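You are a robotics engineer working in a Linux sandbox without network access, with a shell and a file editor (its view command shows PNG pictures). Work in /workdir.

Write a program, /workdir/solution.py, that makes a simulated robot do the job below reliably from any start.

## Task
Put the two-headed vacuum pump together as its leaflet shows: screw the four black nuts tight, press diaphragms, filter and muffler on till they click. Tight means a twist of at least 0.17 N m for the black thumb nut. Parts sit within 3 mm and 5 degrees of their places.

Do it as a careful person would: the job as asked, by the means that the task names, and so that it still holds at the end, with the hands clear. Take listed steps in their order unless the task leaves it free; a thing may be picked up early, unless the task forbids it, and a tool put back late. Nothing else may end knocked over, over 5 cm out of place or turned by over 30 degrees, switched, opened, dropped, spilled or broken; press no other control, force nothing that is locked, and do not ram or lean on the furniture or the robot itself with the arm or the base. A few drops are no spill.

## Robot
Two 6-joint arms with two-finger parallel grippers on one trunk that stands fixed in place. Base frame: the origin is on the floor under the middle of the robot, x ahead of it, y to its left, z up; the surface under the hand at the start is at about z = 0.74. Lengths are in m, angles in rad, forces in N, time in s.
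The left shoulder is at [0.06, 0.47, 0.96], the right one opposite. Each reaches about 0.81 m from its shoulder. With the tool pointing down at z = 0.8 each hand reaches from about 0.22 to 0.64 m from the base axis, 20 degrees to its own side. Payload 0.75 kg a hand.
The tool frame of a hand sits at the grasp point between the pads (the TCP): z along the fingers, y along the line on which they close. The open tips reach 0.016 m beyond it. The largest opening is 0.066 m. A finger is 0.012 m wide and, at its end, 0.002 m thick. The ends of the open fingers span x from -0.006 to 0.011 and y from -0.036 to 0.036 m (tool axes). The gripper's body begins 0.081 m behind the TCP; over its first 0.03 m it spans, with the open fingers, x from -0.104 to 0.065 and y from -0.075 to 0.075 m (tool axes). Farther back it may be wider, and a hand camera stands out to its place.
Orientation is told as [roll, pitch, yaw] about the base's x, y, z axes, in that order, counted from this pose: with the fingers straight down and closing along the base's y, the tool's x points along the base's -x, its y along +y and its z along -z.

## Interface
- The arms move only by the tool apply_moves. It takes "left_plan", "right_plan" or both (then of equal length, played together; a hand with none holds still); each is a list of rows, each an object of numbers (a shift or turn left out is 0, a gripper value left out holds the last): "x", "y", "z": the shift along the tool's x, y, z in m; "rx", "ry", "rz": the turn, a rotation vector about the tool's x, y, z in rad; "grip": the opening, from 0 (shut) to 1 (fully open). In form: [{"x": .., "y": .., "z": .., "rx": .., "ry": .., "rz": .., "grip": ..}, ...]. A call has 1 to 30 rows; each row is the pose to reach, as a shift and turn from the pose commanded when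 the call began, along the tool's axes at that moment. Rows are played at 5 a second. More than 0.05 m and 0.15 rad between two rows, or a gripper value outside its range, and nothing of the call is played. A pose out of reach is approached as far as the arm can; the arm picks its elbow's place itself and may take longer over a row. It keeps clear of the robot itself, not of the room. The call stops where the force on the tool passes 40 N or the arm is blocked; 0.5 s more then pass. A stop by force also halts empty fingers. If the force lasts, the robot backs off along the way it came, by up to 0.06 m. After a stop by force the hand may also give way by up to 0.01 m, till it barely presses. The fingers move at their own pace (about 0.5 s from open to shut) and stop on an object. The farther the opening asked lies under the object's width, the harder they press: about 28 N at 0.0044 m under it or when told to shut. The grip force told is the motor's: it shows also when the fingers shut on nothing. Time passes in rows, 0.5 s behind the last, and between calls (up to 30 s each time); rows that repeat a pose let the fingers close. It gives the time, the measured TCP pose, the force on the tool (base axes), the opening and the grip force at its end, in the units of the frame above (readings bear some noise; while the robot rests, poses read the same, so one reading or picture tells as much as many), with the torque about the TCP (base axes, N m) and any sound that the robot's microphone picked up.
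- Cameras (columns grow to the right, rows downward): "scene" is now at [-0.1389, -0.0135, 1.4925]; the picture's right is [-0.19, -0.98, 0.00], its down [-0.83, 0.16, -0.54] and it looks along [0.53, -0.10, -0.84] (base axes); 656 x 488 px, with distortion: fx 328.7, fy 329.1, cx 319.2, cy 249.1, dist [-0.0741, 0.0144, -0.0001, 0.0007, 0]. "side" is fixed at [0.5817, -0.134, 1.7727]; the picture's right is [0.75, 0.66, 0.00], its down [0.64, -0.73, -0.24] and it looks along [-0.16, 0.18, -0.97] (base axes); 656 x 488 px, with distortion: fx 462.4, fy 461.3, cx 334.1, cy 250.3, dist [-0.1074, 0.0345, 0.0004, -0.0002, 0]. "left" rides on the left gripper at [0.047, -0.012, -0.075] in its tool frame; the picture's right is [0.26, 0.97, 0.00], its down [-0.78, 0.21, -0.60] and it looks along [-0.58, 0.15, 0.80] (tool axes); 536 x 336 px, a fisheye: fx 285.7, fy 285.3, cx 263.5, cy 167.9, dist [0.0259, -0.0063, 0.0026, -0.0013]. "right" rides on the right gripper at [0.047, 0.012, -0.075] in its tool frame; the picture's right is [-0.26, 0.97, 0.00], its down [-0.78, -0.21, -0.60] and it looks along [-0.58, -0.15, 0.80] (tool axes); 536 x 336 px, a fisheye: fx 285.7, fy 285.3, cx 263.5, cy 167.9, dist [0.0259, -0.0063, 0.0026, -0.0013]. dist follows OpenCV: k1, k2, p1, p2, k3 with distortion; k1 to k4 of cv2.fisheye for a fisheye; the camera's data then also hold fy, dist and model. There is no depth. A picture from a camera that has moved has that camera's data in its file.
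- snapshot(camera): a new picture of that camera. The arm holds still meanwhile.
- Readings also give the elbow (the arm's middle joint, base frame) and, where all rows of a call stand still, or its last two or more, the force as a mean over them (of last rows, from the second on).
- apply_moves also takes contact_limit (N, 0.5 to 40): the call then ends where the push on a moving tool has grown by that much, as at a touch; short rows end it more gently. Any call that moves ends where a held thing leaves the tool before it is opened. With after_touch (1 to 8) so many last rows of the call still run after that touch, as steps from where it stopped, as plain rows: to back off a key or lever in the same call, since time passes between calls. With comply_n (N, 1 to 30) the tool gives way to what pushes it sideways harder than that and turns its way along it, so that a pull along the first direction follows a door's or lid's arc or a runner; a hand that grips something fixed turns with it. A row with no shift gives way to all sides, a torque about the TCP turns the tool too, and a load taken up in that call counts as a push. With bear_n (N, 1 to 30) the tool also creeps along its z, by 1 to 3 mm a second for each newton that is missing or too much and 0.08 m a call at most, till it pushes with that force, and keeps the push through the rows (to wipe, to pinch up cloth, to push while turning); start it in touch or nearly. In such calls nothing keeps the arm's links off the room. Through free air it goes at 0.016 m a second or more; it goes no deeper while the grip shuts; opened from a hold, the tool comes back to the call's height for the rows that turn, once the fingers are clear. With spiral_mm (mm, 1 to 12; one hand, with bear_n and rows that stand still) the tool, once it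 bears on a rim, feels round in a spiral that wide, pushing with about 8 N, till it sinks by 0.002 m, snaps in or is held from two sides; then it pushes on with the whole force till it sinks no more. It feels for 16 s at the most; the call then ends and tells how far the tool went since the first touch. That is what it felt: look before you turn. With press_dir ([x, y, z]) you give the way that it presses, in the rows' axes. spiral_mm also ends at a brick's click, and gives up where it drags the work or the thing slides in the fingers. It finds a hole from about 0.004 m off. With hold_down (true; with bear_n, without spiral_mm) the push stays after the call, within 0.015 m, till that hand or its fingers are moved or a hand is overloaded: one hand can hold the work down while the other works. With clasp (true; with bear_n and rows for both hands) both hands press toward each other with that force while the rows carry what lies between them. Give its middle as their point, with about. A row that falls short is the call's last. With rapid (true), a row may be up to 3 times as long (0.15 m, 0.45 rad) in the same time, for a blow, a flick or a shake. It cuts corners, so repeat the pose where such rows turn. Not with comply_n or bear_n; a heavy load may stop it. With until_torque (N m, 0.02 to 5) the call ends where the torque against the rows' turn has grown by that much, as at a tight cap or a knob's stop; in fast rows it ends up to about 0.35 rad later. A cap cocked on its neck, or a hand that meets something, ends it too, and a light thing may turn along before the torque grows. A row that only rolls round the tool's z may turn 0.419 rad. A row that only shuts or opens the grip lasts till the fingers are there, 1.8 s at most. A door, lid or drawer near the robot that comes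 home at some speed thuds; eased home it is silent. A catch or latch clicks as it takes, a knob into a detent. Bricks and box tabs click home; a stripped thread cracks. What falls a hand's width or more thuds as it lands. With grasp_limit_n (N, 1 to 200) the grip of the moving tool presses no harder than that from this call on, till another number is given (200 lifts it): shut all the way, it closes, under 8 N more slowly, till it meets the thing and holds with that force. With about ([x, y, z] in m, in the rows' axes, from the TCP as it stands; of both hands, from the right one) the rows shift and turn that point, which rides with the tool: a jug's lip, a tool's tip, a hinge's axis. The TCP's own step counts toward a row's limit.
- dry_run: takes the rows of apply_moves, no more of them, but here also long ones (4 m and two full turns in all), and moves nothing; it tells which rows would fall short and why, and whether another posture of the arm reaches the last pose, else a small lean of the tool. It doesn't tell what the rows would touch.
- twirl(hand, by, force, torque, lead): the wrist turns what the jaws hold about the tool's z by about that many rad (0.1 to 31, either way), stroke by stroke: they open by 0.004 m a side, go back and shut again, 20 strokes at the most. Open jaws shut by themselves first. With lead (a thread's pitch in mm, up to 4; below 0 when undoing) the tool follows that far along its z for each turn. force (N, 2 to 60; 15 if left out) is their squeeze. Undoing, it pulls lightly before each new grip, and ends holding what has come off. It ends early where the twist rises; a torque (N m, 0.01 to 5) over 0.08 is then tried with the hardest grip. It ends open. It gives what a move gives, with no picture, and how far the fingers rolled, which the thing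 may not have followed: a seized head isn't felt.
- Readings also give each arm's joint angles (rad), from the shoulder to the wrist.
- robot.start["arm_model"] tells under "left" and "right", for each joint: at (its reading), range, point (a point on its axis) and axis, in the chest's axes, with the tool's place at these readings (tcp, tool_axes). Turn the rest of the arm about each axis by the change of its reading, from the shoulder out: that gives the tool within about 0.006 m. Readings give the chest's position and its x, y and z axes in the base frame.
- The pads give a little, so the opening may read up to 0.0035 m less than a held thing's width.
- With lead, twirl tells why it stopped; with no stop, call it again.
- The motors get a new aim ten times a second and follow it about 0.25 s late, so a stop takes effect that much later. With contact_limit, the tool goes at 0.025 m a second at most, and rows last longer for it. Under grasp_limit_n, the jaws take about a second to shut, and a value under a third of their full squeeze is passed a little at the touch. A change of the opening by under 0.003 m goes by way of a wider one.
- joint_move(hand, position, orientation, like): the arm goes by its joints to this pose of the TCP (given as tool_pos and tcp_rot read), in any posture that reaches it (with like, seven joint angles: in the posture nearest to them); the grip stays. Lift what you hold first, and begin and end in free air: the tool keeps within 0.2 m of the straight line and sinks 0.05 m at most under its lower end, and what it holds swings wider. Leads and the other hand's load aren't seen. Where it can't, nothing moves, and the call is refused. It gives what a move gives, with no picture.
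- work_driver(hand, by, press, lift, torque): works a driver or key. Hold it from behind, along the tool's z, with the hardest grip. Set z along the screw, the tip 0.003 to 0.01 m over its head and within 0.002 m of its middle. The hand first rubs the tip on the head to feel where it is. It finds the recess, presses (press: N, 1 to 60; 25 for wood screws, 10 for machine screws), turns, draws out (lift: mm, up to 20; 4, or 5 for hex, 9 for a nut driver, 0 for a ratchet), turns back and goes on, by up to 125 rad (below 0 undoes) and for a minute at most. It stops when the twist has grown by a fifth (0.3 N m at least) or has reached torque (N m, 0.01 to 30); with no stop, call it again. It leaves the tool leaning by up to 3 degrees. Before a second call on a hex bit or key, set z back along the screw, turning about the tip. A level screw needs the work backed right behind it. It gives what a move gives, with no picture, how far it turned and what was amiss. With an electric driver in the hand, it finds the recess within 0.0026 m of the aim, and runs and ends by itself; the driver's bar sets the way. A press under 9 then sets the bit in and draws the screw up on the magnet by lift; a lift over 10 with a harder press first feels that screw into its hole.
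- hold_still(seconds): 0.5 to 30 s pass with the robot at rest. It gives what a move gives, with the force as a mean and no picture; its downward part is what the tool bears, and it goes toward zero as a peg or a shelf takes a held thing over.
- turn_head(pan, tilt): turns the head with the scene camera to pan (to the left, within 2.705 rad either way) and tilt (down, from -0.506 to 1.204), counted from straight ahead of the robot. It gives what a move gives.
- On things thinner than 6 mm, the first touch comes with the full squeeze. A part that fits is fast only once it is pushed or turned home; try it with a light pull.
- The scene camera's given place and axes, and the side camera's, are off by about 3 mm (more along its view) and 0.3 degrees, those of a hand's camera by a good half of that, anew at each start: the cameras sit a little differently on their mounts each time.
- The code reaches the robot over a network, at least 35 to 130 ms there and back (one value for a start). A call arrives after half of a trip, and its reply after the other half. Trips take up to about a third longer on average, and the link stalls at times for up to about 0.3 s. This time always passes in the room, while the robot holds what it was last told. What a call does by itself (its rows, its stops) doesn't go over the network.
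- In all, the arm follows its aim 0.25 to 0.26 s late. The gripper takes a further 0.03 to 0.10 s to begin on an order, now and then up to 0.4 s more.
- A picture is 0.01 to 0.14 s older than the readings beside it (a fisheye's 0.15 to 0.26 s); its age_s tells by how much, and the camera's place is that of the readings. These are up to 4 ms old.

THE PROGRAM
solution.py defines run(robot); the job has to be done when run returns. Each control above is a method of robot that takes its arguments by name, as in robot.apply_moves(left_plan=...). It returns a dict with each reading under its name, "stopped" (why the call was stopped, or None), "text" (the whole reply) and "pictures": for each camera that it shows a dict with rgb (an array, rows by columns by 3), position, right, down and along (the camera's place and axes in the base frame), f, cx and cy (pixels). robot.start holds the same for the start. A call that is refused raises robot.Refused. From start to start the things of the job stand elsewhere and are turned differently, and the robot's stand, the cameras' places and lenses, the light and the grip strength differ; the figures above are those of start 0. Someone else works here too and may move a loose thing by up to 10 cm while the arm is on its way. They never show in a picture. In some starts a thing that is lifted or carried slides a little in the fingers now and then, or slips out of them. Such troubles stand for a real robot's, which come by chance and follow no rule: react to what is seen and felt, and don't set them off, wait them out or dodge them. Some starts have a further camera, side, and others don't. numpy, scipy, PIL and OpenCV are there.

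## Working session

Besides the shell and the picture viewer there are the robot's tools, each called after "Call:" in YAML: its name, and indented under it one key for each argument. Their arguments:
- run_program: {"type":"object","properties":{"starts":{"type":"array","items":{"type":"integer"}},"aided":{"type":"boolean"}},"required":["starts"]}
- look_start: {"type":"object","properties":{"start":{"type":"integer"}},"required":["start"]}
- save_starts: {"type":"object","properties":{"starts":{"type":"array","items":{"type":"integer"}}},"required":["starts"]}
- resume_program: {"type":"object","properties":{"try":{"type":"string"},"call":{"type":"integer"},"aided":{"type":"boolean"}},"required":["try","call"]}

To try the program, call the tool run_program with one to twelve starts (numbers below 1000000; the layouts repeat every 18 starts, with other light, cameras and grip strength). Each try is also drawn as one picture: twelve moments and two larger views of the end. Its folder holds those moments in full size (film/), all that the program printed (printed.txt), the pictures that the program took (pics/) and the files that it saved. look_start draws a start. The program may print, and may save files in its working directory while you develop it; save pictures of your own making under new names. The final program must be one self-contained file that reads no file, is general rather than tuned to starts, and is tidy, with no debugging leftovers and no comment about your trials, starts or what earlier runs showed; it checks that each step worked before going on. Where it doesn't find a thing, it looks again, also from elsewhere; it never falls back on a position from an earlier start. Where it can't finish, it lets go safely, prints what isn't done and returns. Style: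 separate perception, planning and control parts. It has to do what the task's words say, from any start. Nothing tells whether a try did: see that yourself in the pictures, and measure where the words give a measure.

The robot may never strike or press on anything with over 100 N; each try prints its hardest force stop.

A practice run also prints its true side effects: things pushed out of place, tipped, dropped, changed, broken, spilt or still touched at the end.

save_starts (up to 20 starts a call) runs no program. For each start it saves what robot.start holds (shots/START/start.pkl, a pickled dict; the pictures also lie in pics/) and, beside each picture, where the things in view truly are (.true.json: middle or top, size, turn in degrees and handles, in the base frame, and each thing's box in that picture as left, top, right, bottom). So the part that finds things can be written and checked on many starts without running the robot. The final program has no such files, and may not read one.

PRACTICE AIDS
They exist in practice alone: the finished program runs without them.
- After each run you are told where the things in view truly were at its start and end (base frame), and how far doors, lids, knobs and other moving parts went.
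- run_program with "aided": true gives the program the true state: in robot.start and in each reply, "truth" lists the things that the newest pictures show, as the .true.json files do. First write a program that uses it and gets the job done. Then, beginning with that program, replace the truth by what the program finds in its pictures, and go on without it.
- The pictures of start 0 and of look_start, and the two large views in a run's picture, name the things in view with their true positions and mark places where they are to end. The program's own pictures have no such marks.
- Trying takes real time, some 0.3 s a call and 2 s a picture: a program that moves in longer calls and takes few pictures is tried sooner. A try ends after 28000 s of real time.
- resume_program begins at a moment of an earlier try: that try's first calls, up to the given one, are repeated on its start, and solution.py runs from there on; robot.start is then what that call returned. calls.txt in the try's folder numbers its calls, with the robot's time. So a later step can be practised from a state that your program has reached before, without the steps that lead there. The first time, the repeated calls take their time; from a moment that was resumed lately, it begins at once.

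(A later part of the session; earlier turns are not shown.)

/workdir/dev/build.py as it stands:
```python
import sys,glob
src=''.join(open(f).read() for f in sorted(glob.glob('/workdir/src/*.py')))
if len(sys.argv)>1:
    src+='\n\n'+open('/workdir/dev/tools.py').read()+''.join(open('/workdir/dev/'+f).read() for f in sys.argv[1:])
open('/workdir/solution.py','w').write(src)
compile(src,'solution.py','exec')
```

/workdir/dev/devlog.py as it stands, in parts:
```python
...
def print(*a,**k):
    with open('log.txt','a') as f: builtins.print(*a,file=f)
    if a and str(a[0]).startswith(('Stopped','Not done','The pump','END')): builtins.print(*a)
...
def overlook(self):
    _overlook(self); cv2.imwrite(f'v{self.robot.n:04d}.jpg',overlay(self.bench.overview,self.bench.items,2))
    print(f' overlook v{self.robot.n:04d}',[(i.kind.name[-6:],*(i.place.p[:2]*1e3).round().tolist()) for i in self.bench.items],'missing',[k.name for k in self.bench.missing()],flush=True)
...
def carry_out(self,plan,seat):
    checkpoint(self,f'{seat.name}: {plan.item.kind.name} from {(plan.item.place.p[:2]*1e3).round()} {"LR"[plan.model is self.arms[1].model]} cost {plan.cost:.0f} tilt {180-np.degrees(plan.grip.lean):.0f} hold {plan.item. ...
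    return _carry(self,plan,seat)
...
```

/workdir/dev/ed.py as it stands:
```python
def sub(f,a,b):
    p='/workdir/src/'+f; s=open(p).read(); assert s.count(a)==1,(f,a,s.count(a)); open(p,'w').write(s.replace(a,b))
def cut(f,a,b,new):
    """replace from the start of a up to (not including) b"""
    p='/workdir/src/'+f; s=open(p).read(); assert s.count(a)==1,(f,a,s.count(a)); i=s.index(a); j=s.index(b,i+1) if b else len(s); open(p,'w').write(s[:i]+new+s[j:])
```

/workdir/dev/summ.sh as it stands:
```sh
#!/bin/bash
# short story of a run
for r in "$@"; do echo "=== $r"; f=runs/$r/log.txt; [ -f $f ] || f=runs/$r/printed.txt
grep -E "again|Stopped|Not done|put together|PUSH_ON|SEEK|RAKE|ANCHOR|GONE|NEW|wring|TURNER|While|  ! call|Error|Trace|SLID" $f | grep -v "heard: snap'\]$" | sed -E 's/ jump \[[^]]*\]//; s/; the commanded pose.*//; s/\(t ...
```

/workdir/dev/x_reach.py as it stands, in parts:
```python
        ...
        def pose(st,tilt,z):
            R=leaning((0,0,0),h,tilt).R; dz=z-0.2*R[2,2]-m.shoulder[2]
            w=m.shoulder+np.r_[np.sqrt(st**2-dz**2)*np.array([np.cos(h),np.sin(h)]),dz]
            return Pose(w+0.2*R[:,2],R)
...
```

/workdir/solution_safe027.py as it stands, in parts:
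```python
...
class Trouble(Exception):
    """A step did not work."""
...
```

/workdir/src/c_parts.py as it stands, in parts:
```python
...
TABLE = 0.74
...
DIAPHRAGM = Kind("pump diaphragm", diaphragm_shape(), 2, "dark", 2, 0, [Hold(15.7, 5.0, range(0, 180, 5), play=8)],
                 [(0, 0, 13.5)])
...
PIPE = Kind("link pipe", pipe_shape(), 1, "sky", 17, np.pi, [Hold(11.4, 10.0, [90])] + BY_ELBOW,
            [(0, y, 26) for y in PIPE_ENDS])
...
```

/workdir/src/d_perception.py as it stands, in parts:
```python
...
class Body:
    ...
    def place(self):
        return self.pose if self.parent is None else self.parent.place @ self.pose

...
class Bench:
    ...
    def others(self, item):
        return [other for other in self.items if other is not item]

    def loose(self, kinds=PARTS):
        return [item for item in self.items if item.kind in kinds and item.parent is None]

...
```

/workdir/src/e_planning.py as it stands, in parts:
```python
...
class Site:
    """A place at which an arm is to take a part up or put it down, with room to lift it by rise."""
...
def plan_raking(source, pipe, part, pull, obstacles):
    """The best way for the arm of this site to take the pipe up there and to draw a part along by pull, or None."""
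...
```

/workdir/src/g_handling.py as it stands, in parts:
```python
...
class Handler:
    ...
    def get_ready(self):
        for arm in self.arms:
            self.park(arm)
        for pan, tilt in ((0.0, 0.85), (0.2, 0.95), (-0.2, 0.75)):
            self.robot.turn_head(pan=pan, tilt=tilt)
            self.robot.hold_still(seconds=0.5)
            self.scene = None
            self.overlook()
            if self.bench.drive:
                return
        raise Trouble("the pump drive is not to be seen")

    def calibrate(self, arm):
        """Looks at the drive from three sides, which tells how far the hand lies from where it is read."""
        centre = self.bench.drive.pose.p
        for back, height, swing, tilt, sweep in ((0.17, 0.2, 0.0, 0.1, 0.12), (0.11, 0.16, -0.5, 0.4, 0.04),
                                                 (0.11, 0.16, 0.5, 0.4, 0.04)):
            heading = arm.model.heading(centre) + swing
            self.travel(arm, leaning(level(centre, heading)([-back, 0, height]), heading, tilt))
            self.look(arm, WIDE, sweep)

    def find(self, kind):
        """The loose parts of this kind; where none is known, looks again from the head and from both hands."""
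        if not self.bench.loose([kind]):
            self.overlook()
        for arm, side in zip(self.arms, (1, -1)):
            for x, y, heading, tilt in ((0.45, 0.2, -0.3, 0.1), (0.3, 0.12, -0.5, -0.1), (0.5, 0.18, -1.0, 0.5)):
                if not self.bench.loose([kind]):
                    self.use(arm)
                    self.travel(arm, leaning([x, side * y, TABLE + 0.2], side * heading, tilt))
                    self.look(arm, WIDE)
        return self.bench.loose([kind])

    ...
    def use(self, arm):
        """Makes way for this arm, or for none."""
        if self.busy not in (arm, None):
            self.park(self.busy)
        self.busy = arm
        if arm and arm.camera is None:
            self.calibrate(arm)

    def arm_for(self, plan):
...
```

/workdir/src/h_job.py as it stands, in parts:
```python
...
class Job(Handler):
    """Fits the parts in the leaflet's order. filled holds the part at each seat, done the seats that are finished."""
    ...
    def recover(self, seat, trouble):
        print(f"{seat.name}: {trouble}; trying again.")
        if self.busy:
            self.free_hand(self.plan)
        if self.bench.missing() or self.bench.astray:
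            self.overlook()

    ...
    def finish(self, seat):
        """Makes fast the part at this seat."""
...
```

```bash
cd /workdir; cut -c1-200 runs/029_start50/log.txt | head -50; grep CHECK runs/029_start41/log.txt
```

```text
 overlook v0007 [(' drive', 542.0, -19.0), (' plate', 527.0, -184.0), (' plate', 547.0, 143.0), ('p head', 465.0, -279.0), ('p head', 467.0, 255.0), ('k pipe', 445.0, -29.0), ('phragm', 656.0, 107.0),
== CHECKPOINT 7 t9.0 cpu4 wall10 left diaphragm: pump diaphragm from [656. 107.] L cost 10 tilt 36 hold 0 to [542.  51. 802.]
 look v0009 t16.9 l B0.86 jump [-1.4 -4.3  4.9 -3.9 -2.1  1.8] 
 look v0011 t19.6 l B0.79 jump [-1.1  2.7 -1.4  0.4 -0.9  0.7]  | NEW pump diaphragm [ 636.41 -123.39]
 look v0013 t23.8 l B0.88 jump [-1.4  0.2  1.6 -0.3  0.  -0.5] 
 look v0016 t28.5 l B0.75 jump [ 0.2  0.8 -0.  -0.1 -0.2 -0.1] 
 look v0018 t30.1 l B0.82 jump [-0.3  0.4  0.3 -0.   0.  -0. ] 
left diaphragm: a pose is out of reach; trying again.
 look v0021 t32.7 l B0.82 jump [ 0.5 -0.4  0.3  0.  -0.1  0.1] 
== CHECKPOINT 21 t32.7 cpu14 wall43 left diaphragm: pump diaphragm from [657. 107.] L cost 13 tilt 40 hold 0 to [542.  51. 802.]
 look v0024 t42.7 l B0.83 jump [-0.3  0.1 -0.5  0.1 -0.1 -0.1] 
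 look v0026 t44.3 l B0.80 jump [ 0.3  0.1  0.2 -0.1  0.  -0. ] muff87:0.7
 look v0030 t47.7 l B0.80 jump [-0.2  0.2  0.2 -0.   0.1 -0. ] 
 look v0034 t51.3 l B0.81 jump [ 0.2  0.1  0.1 -0.1 -0.  -0. ] diap81:0.7 filt53:0.6 | grip [11.1  0.1 21. ] at [113.8 125.2  16.8   0.1   0.2 179.7] TRUE [115. 123.  16.] yaw 28 tilt 0 h15
 look v0038 t56.9 l B0.86 jump [ 0.1 -0.6 -0.2 -0.1  0.2  0.1] diap63:0.8 | grip [11.1 -0.2 21.1] at [ -1.4  66.7  88.1   0.2   0.3 145.1] TRUE [-1. 65. 87.] yaw -7 tilt 0 h15
 look v0040 t58.8 l B0.87 jump [-0.   0.1 -0.1  0.1  0.   0. ] diap78:0.8 diap27:0.4 | grip [11.1 -0.2 21.1] at [ -1.7  69.9  69.6   0.2   0.2 144.9] TRUE [-1. 68. 69.] yaw -7 tilt 0 h14
    settle c43 False [-0.9 70.2 69.1] F [-14.   9.   4.]
    press c45 3 [-0.1 70.3 69. ] F [-9.  9. 10.]
   ! call 46 t=71.0 None ['heard: snap']
    feel_round c46 0.0015 [-0.7 72.2 61.7] F [ 7. -4.  8.]
    press c47 1.5 [-0.7 72.  61.6] F [-3.  2.  5.]
 look v0050 t74.8 l B0.83 jump [ 0.2 -0.2 -0.  -0.1 -0.1  0.1] diap121:0.7 | grip  at [  0.2  70.8  61.4  -0.9   0.8 145. ] TRUE [ 0. 70. 61.] yaw -8 tilt 0 h15
== CHECKPOINT 50 t74.8 cpu15 wall100 secure left diaphragm
== CHECKPOINT 50 t74.8 cpu17 wall102 right diaphragm: pump diaphragm from [ 636. -124.] R cost 9 tilt 32 hold 0 to [541. -89. 802.]
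 look v0054 t85.5 r B0.85 jump [ 0.8  2.4  3.5  2.9  3.8 -3.2] nut31:0.7
 look v0056 t88.2 r B0.82 jump [ 0.9 -0.1 -0.5 -0.4 -0.2 -0.3] 
 look v0058 t92.3 r B0.77 jump [-0.7 -0.2 -0.   0.2  0.   0. ] 
 look v0061 t96.0 r B0.73 jump [ 0.1 -0.3 -1.5 -0.1  0.1 -0. ] 
 look v0063 t97.6 r B0.78 jump [ 0.  -0.5  0.3 -0.1 -0.1 -0. ] 
 look v0065 t99.0 r B0.79 jump [ 0.3  0.2  0.6 -0.  -0.  -0. ] 
 look v0068 t101.6 r B0.71 jump [-0.1 -0.1 -0.6  0.1 -0.1 -0. ] diap26:0.5 diap79:0.6 | grip [ 9.7  0.1 21.2] at [  96.  -109.1   15.1   -0.2    0.1  118.2] TRUE [  97. -105.   15.] yaw -7 tilt 0 h15
 look v0072 t106.6 r B0.84 jump [-0.1  1.  -0.2  0.2  0.1  0. ] diap64:0.8 | grip [ 9.5  0.2 21.1] at [  1.1 -69.3  88.4  -0.1  -0.3 130. ] TRUE [  2. -68.  87.] yaw 5 tilt 1 h15
 look v0074 t108.4 r B0.79 jump [ 0.1  0.1  0.1 -0.1 -0.1  0. ] diap77:0.8 | grip [ 9.5  0.2 21.2] at [ -0.2 -70.3  71.8  -0.3  -0.1 129.9] TRUE [  0. -69.  70.] yaw 5 tilt 1 h15
    settle c74 True [ -0.2 -70.3  71.8] F [4. 2. 5.]
    press c76 3 [  0.5 -70.3  68.7] F [-1. -3.  8.]
   ! call 77 t=117.8 None ['heard: snap']
    feel_round c77 0.0015 [ -0.4 -71.6  62.2] F [-4. -3.  4.]
    press c78 1.5 [ -0.4 -71.6  62.2] F [2. 0. 2.]
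 look v0081 t121.6 r B0.80 jump [-0.1  0.1 -0.6  0.  -0.   0. ] diap116:0.9 | grip  at [ -0.1 -71.   62.   -0.2  -1.3 129.9] TRUE [  0. -70.  61.] yaw 5 tilt 0 h15
== CHECKPOINT 81 t121.6 cpu19 wall158 secure right diaphragm
The pump is put together.
END calls 83 t 126.7 cpu 19.015385334
== CHECKPOINT 7 t8.7 cpu4 wall11 left diaphragm: pump diaphragm from [623. 135.] L cost 6 tilt 24 hold 0 to [539.  40. 802.]
== CHECKPOINT 39 t51.2 cpu7 wall67 secure left diaphragm
== CHECKPOINT 39 t51.2 cpu9 wall69 right diaphragm: pump diaphragm from [ 577. -287.] R cost 4 tilt 12 hold 0 to [ 538. -101.  802.]
== CHECKPOINT 73 t100.8 cpu11 wall133 secure right diaphragm
```

```bash
cd /workdir
python3 - <<'E'
exec(open('/workdir/dev/ed.py').read())
sub('g_handling.py','''            self.overlook()
            if self.bench.drive:
                return
        raise Trouble("the pump drive is not to be seen")
''','''            self.overlook()
            if self.bench.drive:
                break
        else:
            raise Trouble("the pump drive is not to be seen")
        for arm in reversed(self.arms):
            self.calibrate(arm)
''')
sub('g_handling.py','''        centre = self.bench.drive.pose.p
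        for back''','''        self.use(arm)
        centre = self.bench.drive.pose.p
        for back''')
sub('g_handling.py','''        self.busy = arm
        if arm and arm.camera is None:
            self.calibrate(arm)
''','''        self.busy = arm
''')
E
cat > dev/x_rake.py <<'E'
SEATS=SEATS[:2]
SCREW=lambda seat:False
def assemble(self):
    self.get_ready(); b=self.bench; rng=np.random.default_rng(int(abs(self.robot.start['left_tool_pos'][0])*1e5))
    item=max(b.loose([DIAPHRAGM]),key=lambda i:i.place.p[1]); pipe=b.loose([PIPE])[0]
    for _ in range(20):
        pull=np.array([rng.uniform(.65,.69),rng.uniform(-.01,.04),TABLE])-item.place.p
        plan=plan_raking(Site(self.models[0],pipe.place,b.others(pipe)),pipe,item,pull,b.others(pipe))
        if plan: break
    print('SETUP to',(item.place.p+pull)*1e3)
    try: self.carry_out(plan,SEATS[0])
    except Trouble as t: self.recover(SEATS[0],t)
    for seat in SEATS: self.finish(seat)
    self.use(None)
Job.assemble=assemble
E
python3 dev/build.py devlog.py x_rake.py
```

```text
(no output)
```

Call:
run_program:
  starts: [3,11]
  aided: true

```text
start 3: the program ran to its end; ended at 292 s after 173 calls; force stops 0; side effects: none; picture: runs/030_start3/film.png
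truly, at the start (base frame, m): valve plate middle [0.566, 0.133, 0.745], turned -85.0 degrees; blue pump head middle [0.511, -0.325, 0.752], turned -103.0 degrees; valve plate middle [0.548, -0.225, 0.745], turned -104.0 degrees; red pump head middle [0.455, 0.22, 0.752], turned -86.0 degrees; link pipe middle [0.389, -0.008, 0.753], turned -78.0 degrees; pump diaphragm middle [0.661, 0.103, 0.747], turned -100.0 degrees; black thumb nut middle [0.478, 0.141, 0.747], turned -71.0 degrees; black thumb nut middle [0.376, 0.107, 0.747], turned -123.0 degrees; pump diaphragm middle [0.662, -0.206, 0.747], turned -78.0 degrees; black thumb nut middle [0.444, -0.098, 0.747], turned -70.0 degrees; black thumb nut middle [0.36, -0.14, 0.747], turned -120.0 degrees; inlet filter middle [0.63, -0.326, 0.76], turned -111.0 degrees; exhaust muffler middle [0.632, 0.251, 0.755], turned -84.0 degrees; pump drive middle [0.54, -0.025, 0.79], turned -90.0 degrees
truly, at the end (base frame, m): valve plate middle [0.566, 0.133, 0.745], turned -85.0 degrees; blue pump head middle [0.511, -0.325, 0.752], turned -103.0 degrees; valve plate middle [0.548, -0.225, 0.745], turned -104.0 degrees; red pump head middle [0.455, 0.22, 0.752], turned -86.0 degrees; link pipe middle [0.394, -0.013, 0.753], turned -78.0 degrees; pump diaphragm middle [0.54, -0.095, 0.808], turned 146.0 degrees; black thumb nut middle [0.478, 0.141, 0.747], turned -71.0 degrees; black thumb nut middle [0.376, 0.107, 0.747], turned -123.0 degrees; pump diaphragm middle [0.54, 0.045, 0.808], turned -64.0 degrees; black thumb nut middle [0.444, -0.098, 0.747], turned -70.0 degrees; black thumb nut middle [0.36, -0.14, 0.747], turned -120.0 degrees; inlet filter middle [0.63, -0.326, 0.76], turned -111.0 degrees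; exhaust muffler middle [0.632, 0.251, 0.755], turned -84.0 degrees; ejector silencer middle [0.43, -0.575, 0.754], turned -90.0 degrees; cup stem middle [0.56, -0.445, 0.769], turned 90.0 degrees; cup stem middle [0.56, -0.485, 0.769], turned 90.0 degrees
The pump is put together.
END calls 173 t 292.2 cpu 39.886530508

start 11: the program ran to its end; ended at 230 s after 134 calls; force stops 0; side effects: none; picture: runs/030_start11/film.png
truly, at the start (base frame, m): valve plate middle [0.529, 0.131, 0.745], turned -95.0 degrees; blue pump head middle [0.573, -0.281, 0.752], turned -103.0 degrees; valve plate middle [0.568, -0.178, 0.745], turned -89.0 degrees; red pump head middle [0.564, 0.236, 0.752], turned -103.0 degrees; link pipe middle [0.413, -0.01, 0.753], turned -104.0 degrees; pump diaphragm middle [0.665, 0.102, 0.747], turned -83.0 degrees; black thumb nut middle [0.429, 0.092, 0.747], turned -88.0 degrees; black thumb nut middle [0.41, 0.182, 0.747], turned -81.0 degrees; pump diaphragm middle [0.668, -0.164, 0.747], turned -104.0 degrees; black thumb nut middle [0.359, -0.107, 0.747], turned -88.0 degrees; black thumb nut middle [0.442, -0.154, 0.747], turned -91.0 degrees; inlet filter middle [0.693, -0.308, 0.76], turned -98.0 degrees; exhaust muffler middle [0.719, 0.231, 0.755], turned -83.0 degrees; pump drive middle [0.54, -0.025, 0.79], turned -90.0 degrees
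truly, at the end (base frame, m): valve plate middle [0.529, 0.131, 0.745], turned -95.0 degrees; blue pump head middle [0.573, -0.281, 0.752], turned -103.0 degrees; valve plate middle [0.568, -0.178, 0.745], turned -89.0 degrees; red pump head middle [0.564, 0.236, 0.752], turned -103.0 degrees; link pipe middle [0.418, -0.011, 0.753], turned -101.0 degrees; pump diaphragm middle [0.54, -0.095, 0.808], turned -168.0 degrees; black thumb nut middle [0.429, 0.092, 0.747], turned -88.0 degrees; black thumb nut middle [0.41, 0.182, 0.747], turned -81.0 degrees; pump diaphragm middle [0.54, 0.045, 0.808], turned -93.0 degrees; black thumb nut middle [0.359, -0.107, 0.747], turned -88.0 degrees; black thumb nut middle [0.442, -0.154, 0.747], turned -91.0 degrees; inlet filter middle [0.693, -0.308, 0.76], turned -98.0 degrees; exhaust muffler middle [0.719, 0.231, 0.755], turned -83.0 degrees; ejector silencer middle [0.43, -0.575, 0.754], turned -90.0 degrees; cup stem middle [0.56, -0.445, 0.769], turned 90.0 degrees; cup stem middle [0.56, -0.485, 0.769], turned 90.0 degrees
The pump is put together.
END calls 134 t 230.4 cpu 34.142929348
```

```bash
cd /workdir && ls && wc -l src/*.py
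```

```text
dev
pics
runs
shots
solution.py
solution_safe027.py
src
src_old1
src_old2
src_old3
src_old4
src_old5
start0
   147 src/a_geometry.py
   135 src/b_shapes.py
   128 src/c_parts.py
   512 src/d_perception.py
   504 src/e_planning.py
   225 src/f_control.py
   223 src/g_handling.py
   251 src/h_job.py
  2125 total
```

```bash
cd /workdir && W=170 dev/summ.sh 030_start3 030_start11 | head -220
```

```text
=== 030_start3
 look v0009 t15.7 r B0.90  | NEW inlet filter [ 631.35 -327.79]
  RAKE pump diaphragm [666. 103. 740.] pull [  13. -104.    0.]
  RAKED [array([660.,  24.]), array([ 662., -206.])]
 look v0070 t115.0 r B0.83 diap77:0.9 | grip [10.4  0.  20.8] at [   0.6   68.5   86.2    0.1    0.5 -175.1] TRUE [ 1. 69. 86.] yaw 24 tilt 1 h15 | NEW pump diaphragm [66
  RAKE pump diaphragm [664.  22. 740.] pull [  0. 135.   0.]
  RAKED [array([657., 139.]), array([540.,  45.])]
The pump is put together.
=== 030_start11
  RAKE pump diaphragm [671. 103. 740.] pull [   9. -124.    0.]
  RAKED [array([658.,  65.]), array([ 668., -164.])]
 look v0085 t141.0 l B0.87  | NEW pump diaphragm [662.34  66.66]
The pump is put together.
```

```bash
cd /workdir && cat dev/summ.sh; cat dev/x_rake.py; cut -c1-190 runs/030_start3/log.txt | head -150
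```

```text
#!/bin/bash
# short story of a run
for r in "$@"; do echo "=== $r"; f=runs/$r/log.txt; [ -f $f ] || f=runs/$r/printed.txt
grep -E "again|Stopped|Not done|put together|PUSH_ON|SEEK|RAKE|ANCHOR|GONE|NEW|wring|TURNER|While|  ! call|Error|Trace|SLID" $f | grep -v "heard: snap'\]$" | sed -E 's/ jump \[[^]]*\]//; s/; the commanded pose.*//; s/\(the readings.*//' | cut -c1-${W:-190}; done
SEATS=SEATS[:2]
SCREW=lambda seat:False
def assemble(self):
    self.get_ready(); b=self.bench; rng=np.random.default_rng(int(abs(self.robot.start['left_tool_pos'][0])*1e5))
    item=max(b.loose([DIAPHRAGM]),key=lambda i:i.place.p[1]); pipe=b.loose([PIPE])[0]
    for _ in range(20):
        pull=np.array([rng.uniform(.65,.69),rng.uniform(-.01,.04),TABLE])-item.place.p
        plan=plan_raking(Site(self.models[0],pipe.place,b.others(pipe)),pipe,item,pull,b.others(pipe))
        if plan: break
    print('SETUP to',(item.place.p+pull)*1e3)
    try: self.carry_out(plan,SEATS[0])
    except Trouble as t: self.recover(SEATS[0],t)
    for seat in SEATS: self.finish(seat)
    self.use(None)
Job.assemble=assemble
 overlook v0007 [(' drive', 544.0, -25.0), (' plate', 551.0, -225.0), (' plate', 570.0, 133.0), ('p head', 513.0, -325.0), ('p head', 459.0, 221.0), ('k pipe', 392.0, -7.0), ('phragm', 664.0
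 look v0009 t15.7 r B0.90 jump [ 3.8 -0.7  0.9 -0.4  0.7  1.1]  | NEW inlet filter [ 631.35 -327.79]
 look v0011 t18.6 r B0.82 jump [ 1.5  0.7 -0.5 -0.3 -0.2 -0.3] 
 look v0013 t22.7 r B0.79 jump [-0.7 -0.1 -0.1  0.1 -0.2  0. ] 
 look v0017 t31.6 l B0.89 jump [ 3.8  0.6  3.  -1.6  0.7 -2.1] 
 look v0019 t34.5 l B0.83 jump [-0.9  0.2 -0.5 -0.1 -0.4  0.3] 
 look v0021 t38.6 l B0.83 jump [ 0.2 -0.6 -0.3  0.1  0.  -0.1] 
SETUP to [676.95  13.46 740.  ]
== CHECKPOINT 21 t38.6 cpu8 wall45 left diaphragm: link pipe from [393.  -7.] L cost 13 tilt 28 hold 1 to [626. 177. 752.]
 look v0024 t46.8 l B0.63 jump [-0.8  0.9 -0.  -0.   0.2  0.1] driv228:0.6
 look v0026 t48.6 l B0.59 jump [-0.5  0.1 -0.1 -0.1  0.   0. ] driv194:0.6
 look v0029 t51.2 l B0.66 jump [-0.1 -0.2 -0.1  0.   0.1 -0. ] driv163:0.6
 look v0034 t56.1 l B0.70 jump [-0.5  0.1  0.  -0.  -0.   0. ] driv207:0.7 plat43:0.6 pipe136:0.9 | grip [-38.    0.7  50.1] at [-153.9   18.6   16.    -0.4   -0.5 -167.8] TRUE [-151.   17. 
  RAKE pump diaphragm [666. 103. 740.] pull [  13. -104.    0.]
 look v0038 t63.6 l B0.66 jump [ 1.8 -1.  -0.8  0.1 -0.1  0.1] driv120:0.6 pipe145:0.7 | grip [-37.9   0.8  50.2] at [  82.3  202.2   30.    -3.1    8.8 -138.4] TRUE [ 84. 200.  22.] yaw 41 
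 look v0039 t63.6 l B0.69 jump [ 0.  -0.2 -0.  -0.  -0.   0. ] driv120:0.7 pipe146:0.8 | grip [-37.9   0.8  50.1] at [  82.4  202.    30.    -3.1    8.7 -138.3] TRUE [ 84. 200.  22.] yaw 41 
    settle c39 True [ 82.4 202.   30. ] F [-18.   9.   4.]
    settle c40 True [ 81.1 202.1  13.3] F [ 6. -3.  5.]
 look v0043 t72.2 l B0.83 jump [ 1.1  1.3  1.4  0.1 -0.   0. ] pipe169:0.8 | grip [-38.6   1.8  48. ] at [  95.1  107.3   44.9   -2.9    6.3 -137. ] TRUE [ 97. 104.  39.] yaw 43 tilt 5 h36
 look v0047 t79.3 l B0.70 jump [-1.   0.   0.3 -0.   0.  -0. ] driv195:0.7 pipe169:0.9 | grip [-38.6   1.8  48.1] at [-152.5   18.6   16.3    0.2    0.1 -167.9] TRUE [-149.   16.   16.] yaw 
    press c49 0.0 [-150.1   17.3    0.8] F [-4.  5.  6.]
 look v0052 t86.3 l B0.66 jump [ 0.6 -0.1  0.5 -0.   0.  -0. ] driv262:0.6
  RAKED [array([660.,  24.]), array([ 662., -206.])]
== CHECKPOINT 52 t86.3 cpu12 wall104 left diaphragm: pump diaphragm from [ 665. -206.] R cost 12 tilt 40 hold 0 to [545.  44. 802.]
 look v0057 t100.2 r B0.79 jump [ 0.5  0.3 -0.9 -0.3  0.  -0.2] 
 look v0059 t101.9 r B0.75 jump [-0.1 -0.  -0.2 -0.   0.   0. ] 
 look v0062 t104.5 r B0.77 jump [ 0.1  0.1  0.  -0.   0.1 -0.1] 
 look v0066 t108.4 r B0.80 jump [ 0.1  0.  -0.1 -0.  -0.1  0.1] diap77:0.8 | grip [10.5  0.  20.8] at [ 123.4 -180.9   17.6   -1.1   -0.3  173.8] TRUE [ 124. -180.   17.] yaw 13 tilt 1 h15
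 look v0070 t115.0 r B0.83 jump [ 0.6  0.5  1.2  0.3 -0.  -0. ] diap77:0.9 | grip [10.4  0.  20.8] at [   0.6   68.5   86.2    0.1    0.5 -175.1] TRUE [ 1. 69. 86.] yaw 24 tilt 1 h15 | NEW p
 look v0072 t117.1 r B0.77 jump [ 0.2  0.2 -0.1  0.   0.  -0. ] diap77:0.9 | grip [10.4  0.  20.7] at [   0.4   70.    71.4    0.2    0.5 -175.1] TRUE [ 1. 71. 71.] yaw 24 tilt 1 h15
    settle c72 True [ 0.4 70.  71.4] F [-15. -13.   3.]
    press c74 3 [ 0.7 70.7 67.9] F [-5. -6.  8.]
   ! call 75 t=126.7 None ['heard: snap']
    feel_round c75 0.0015 [-0.7 69.1 61.1] F [4. 4. 5.]
    press c76 1.5 [-0.7 69.1 61. ] F [10.  9.  4.]
 look v0079 t131.5 r B0.83 jump [-0.2 -0.4  0.2 -0.   0.   0. ] diap120:0.8 | grip  at [  -0.9   68.5   62.8    1.4    2.3 -174.9] TRUE [ 0. 70. 61.] yaw 26 tilt 0 h15
== CHECKPOINT 79 t131.5 cpu14 wall168 secure left diaphragm
== CHECKPOINT 79 t131.5 cpu20 wall173 right diaphragm: link pipe from [397.  -9.] L cost 23 tilt 44 hold 1 to [644.  38. 752.]
 look v0085 t149.2 l B0.61 jump [ 0.8  0.6 -0.7  0.  -0.1  0.2] driv222:0.6 plat66:0.7 head149:0.7
 look v0087 t151.0 l B0.60 jump [-0.  -0.2  0.3  0.   0.   0. ] driv189:0.6
 look v0090 t153.5 l B0.62 jump [ 0.  -0.  -0.  -0.1  0.   0. ] driv182:0.6 plat74:0.7 nut69:0.4
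 look v0093 t156.6 l B0.65 jump [ 2.  -0.5  0.2 -0.1  0.  -0.3] driv173:0.6 plat35:0.5 head96:0.7 pipe104:0.7 | grip [-25.   -0.5  60.8] at [-143.1   15.2   16.5    0.7    0.7 -168.5] TRUE [
  RAKE pump diaphragm [664.  22. 740.] pull [  0. 135.   0.]
 look v0097 t163.4 l B0.77 jump [ 0.8  0.8 -0.3  0.1 -0.1  0.1] pipe99:0.7 diap46:0.3 | grip [-25.   -0.6  60.9] at [  99.7   65.4   28.7   -1.5   10.3 -158. ] TRUE [100.  60.  22.] yaw 21 t
 look v0098 t163.4 l B0.78 jump [-0.   0.1  0.1 -0.  -0.   0. ] pipe103:0.7 diap46:0.3 | grip [-25.   -0.6  61. ] at [  99.8   65.5   28.7   -1.5   10.3 -157.9] TRUE [100.  60.  22.] yaw 21 
    settle c100 True [99.3 66.9 31.3] F [-6.  2. -6.]
    settle c104 True [98.9 67.8 12.9] F [-2.  2. -6.]
 look v0107 t179.0 l B0.65 jump [-0.  -0.2 -0.6  0.2 -0.2 -0. ] driv149:0.6 pipe100:0.7 muff57:0.6 | grip [-25.2  -0.7  60.8] at [  98.8  198.2   41.    -1.2    9.6 -158.1] TRUE [ 99. 194.  
 look v0111 t186.5 l B0.63 jump [ 0.8 -0.6  0.3  0.1  0.1 -0. ] driv154:0.6 plat39:0.7 head89:0.5 pipe103:0.7 | grip [-25.3  -0.7  60.8] at [-144.1   16.2   15.3    0.1   -0.1 -167.5] TRUE [
    press c113 0.0 [-145.9   14.     1.1] F [-8.  8.  6.]
 look v0116 t192.8 l B0.57 jump [ 0.3 -0.1 -0.4 -0.   0.   0. ] driv244:0.5
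  RAKED [array([657., 139.]), array([540.,  45.])]
 overlook v0119 [(' drive', 543.0, -26.0), (' plate', 549.0, -225.0), (' plate', 570.0, 132.0), ('p head', 511.0, -325.0), ('p head', 460.0, 221.0), ('k pipe', 396.0, -12.0), ('phragm', 542.
== CHECKPOINT 119 t200.1 cpu33 wall273 right diaphragm: pump diaphragm from [659. 138.] L cost 15 tilt 32 hold 0 to [325. -20. 740.]
 look v0122 t215.9 l B0.83 jump [-0.9 -0.1 -1.1  0.1  0.1 -0.1] 
 look v0124 t217.7 l B0.78 jump [ 0. -0.  0.  0.  0. -0.] 
 look v0126 t219.1 l B0.71 jump [-0.2  0.1  0.4  0.   0.1 -0. ] diap101:0.7
 look v0131 t224.0 l B0.80 jump [ 0.1  0.1 -0.   0.  -0.  -0. ] diap78:0.7 | grip [ 9.1  0.2 21.1] at [115.8 165.3  15.5  -0.1  -0.   90. ] TRUE [116. 164.  15.] yaw -30 tilt 0 h15
 look v0135 t233.0 l B0.71 jump [ 0.6 -0.9  1.  -0.2 -0.1 -0.1] driv155:0.7 diap78:0.8 | grip [ 9.2  0.2 21.2] at [-216.6    3.3   16.2   -0.2   -0.1   20.3] TRUE [-217.    3.   16.] yaw -99
    press c137 0.0 [-217.3    1.8    0.5] F [-6.  9.  5.]
 look v0140 t239.7 l B0.64 jump [ 0.2 -0.1 -0.  -0.1 -0.   0. ] driv190:0.6
== CHECKPOINT 140 t239.7 cpu38 wall332 right diaphragm: pump diaphragm from [326. -22.] R cost 4 tilt 12 hold 0 to [542. -96. 802.]
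 look v0145 t256.5 r B0.73 jump [-0.3  0.5  0.4  0.1 -0.1  0.1] 
 look v0147 t258.3 r B0.72 jump [-0.1  0.1  0.1 -0.   0.1 -0. ] 
 look v0150 t260.8 r B0.74 jump [-0.  -0.1  0.5  0.1 -0.   0. ] 
 look v0155 t265.6 r B0.79 jump [ 0.2 -0.2 -0.2  0.   0.2  0. ] diap82:0.8 | grip [ 6.  -0.1 21.5] at [-216.5    1.1   14.8    0.1    0.2   20.5] TRUE [-217.    2.   15.] yaw -99 tilt 0 h15
 look v0159 t272.1 r B0.89 jump [-0.8 -0.2 -0.3  0.  -0.1 -0.1] diap78:0.9 | grip [ 6.  -0.2 21.3] at [ -1.7 -70.8  87.8  -0.2   0.   -5.3] TRUE [ -1. -70.  87.] yaw -125 tilt 1 h16
 look v0161 t274.1 r B0.88 jump [-0.  -0.  -0.2  0.1 -0.  -0. ] diap83:0.9 | grip [ 6.1 -0.1 21.2] at [ -0.2 -69.3  71.5   0.   -0.   -5.3] TRUE [  0. -69.  71.] yaw -124 tilt 0 h15
    settle c164 False [  0.8 -70.1  72.6] F [18. 14. -3.]
    press c166 3 [ -0.2 -70.6  63.1] F [-12.  -9.   1.]
   ! call 167 t=281.7 None ['heard: snap']
    press c168 1.5 [ -0.2 -70.6  61.1] F [-9. -8.  5.]
 look v0171 t286.5 r B0.85 jump [-0.1 -0.1 -0.1  0.  -0.1 -0.1] diap118:0.7 | grip  at [ -1.3 -71.   64.8  -0.1  -0.3  -5. ] TRUE [  0. -70.  61.] yaw -124 tilt 0 h15
== CHECKPOINT 171 t286.5 cpu40 wall405 secure right diaphragm
The pump is put together.
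END calls 173 t 292.2 cpu 39.886530508
```

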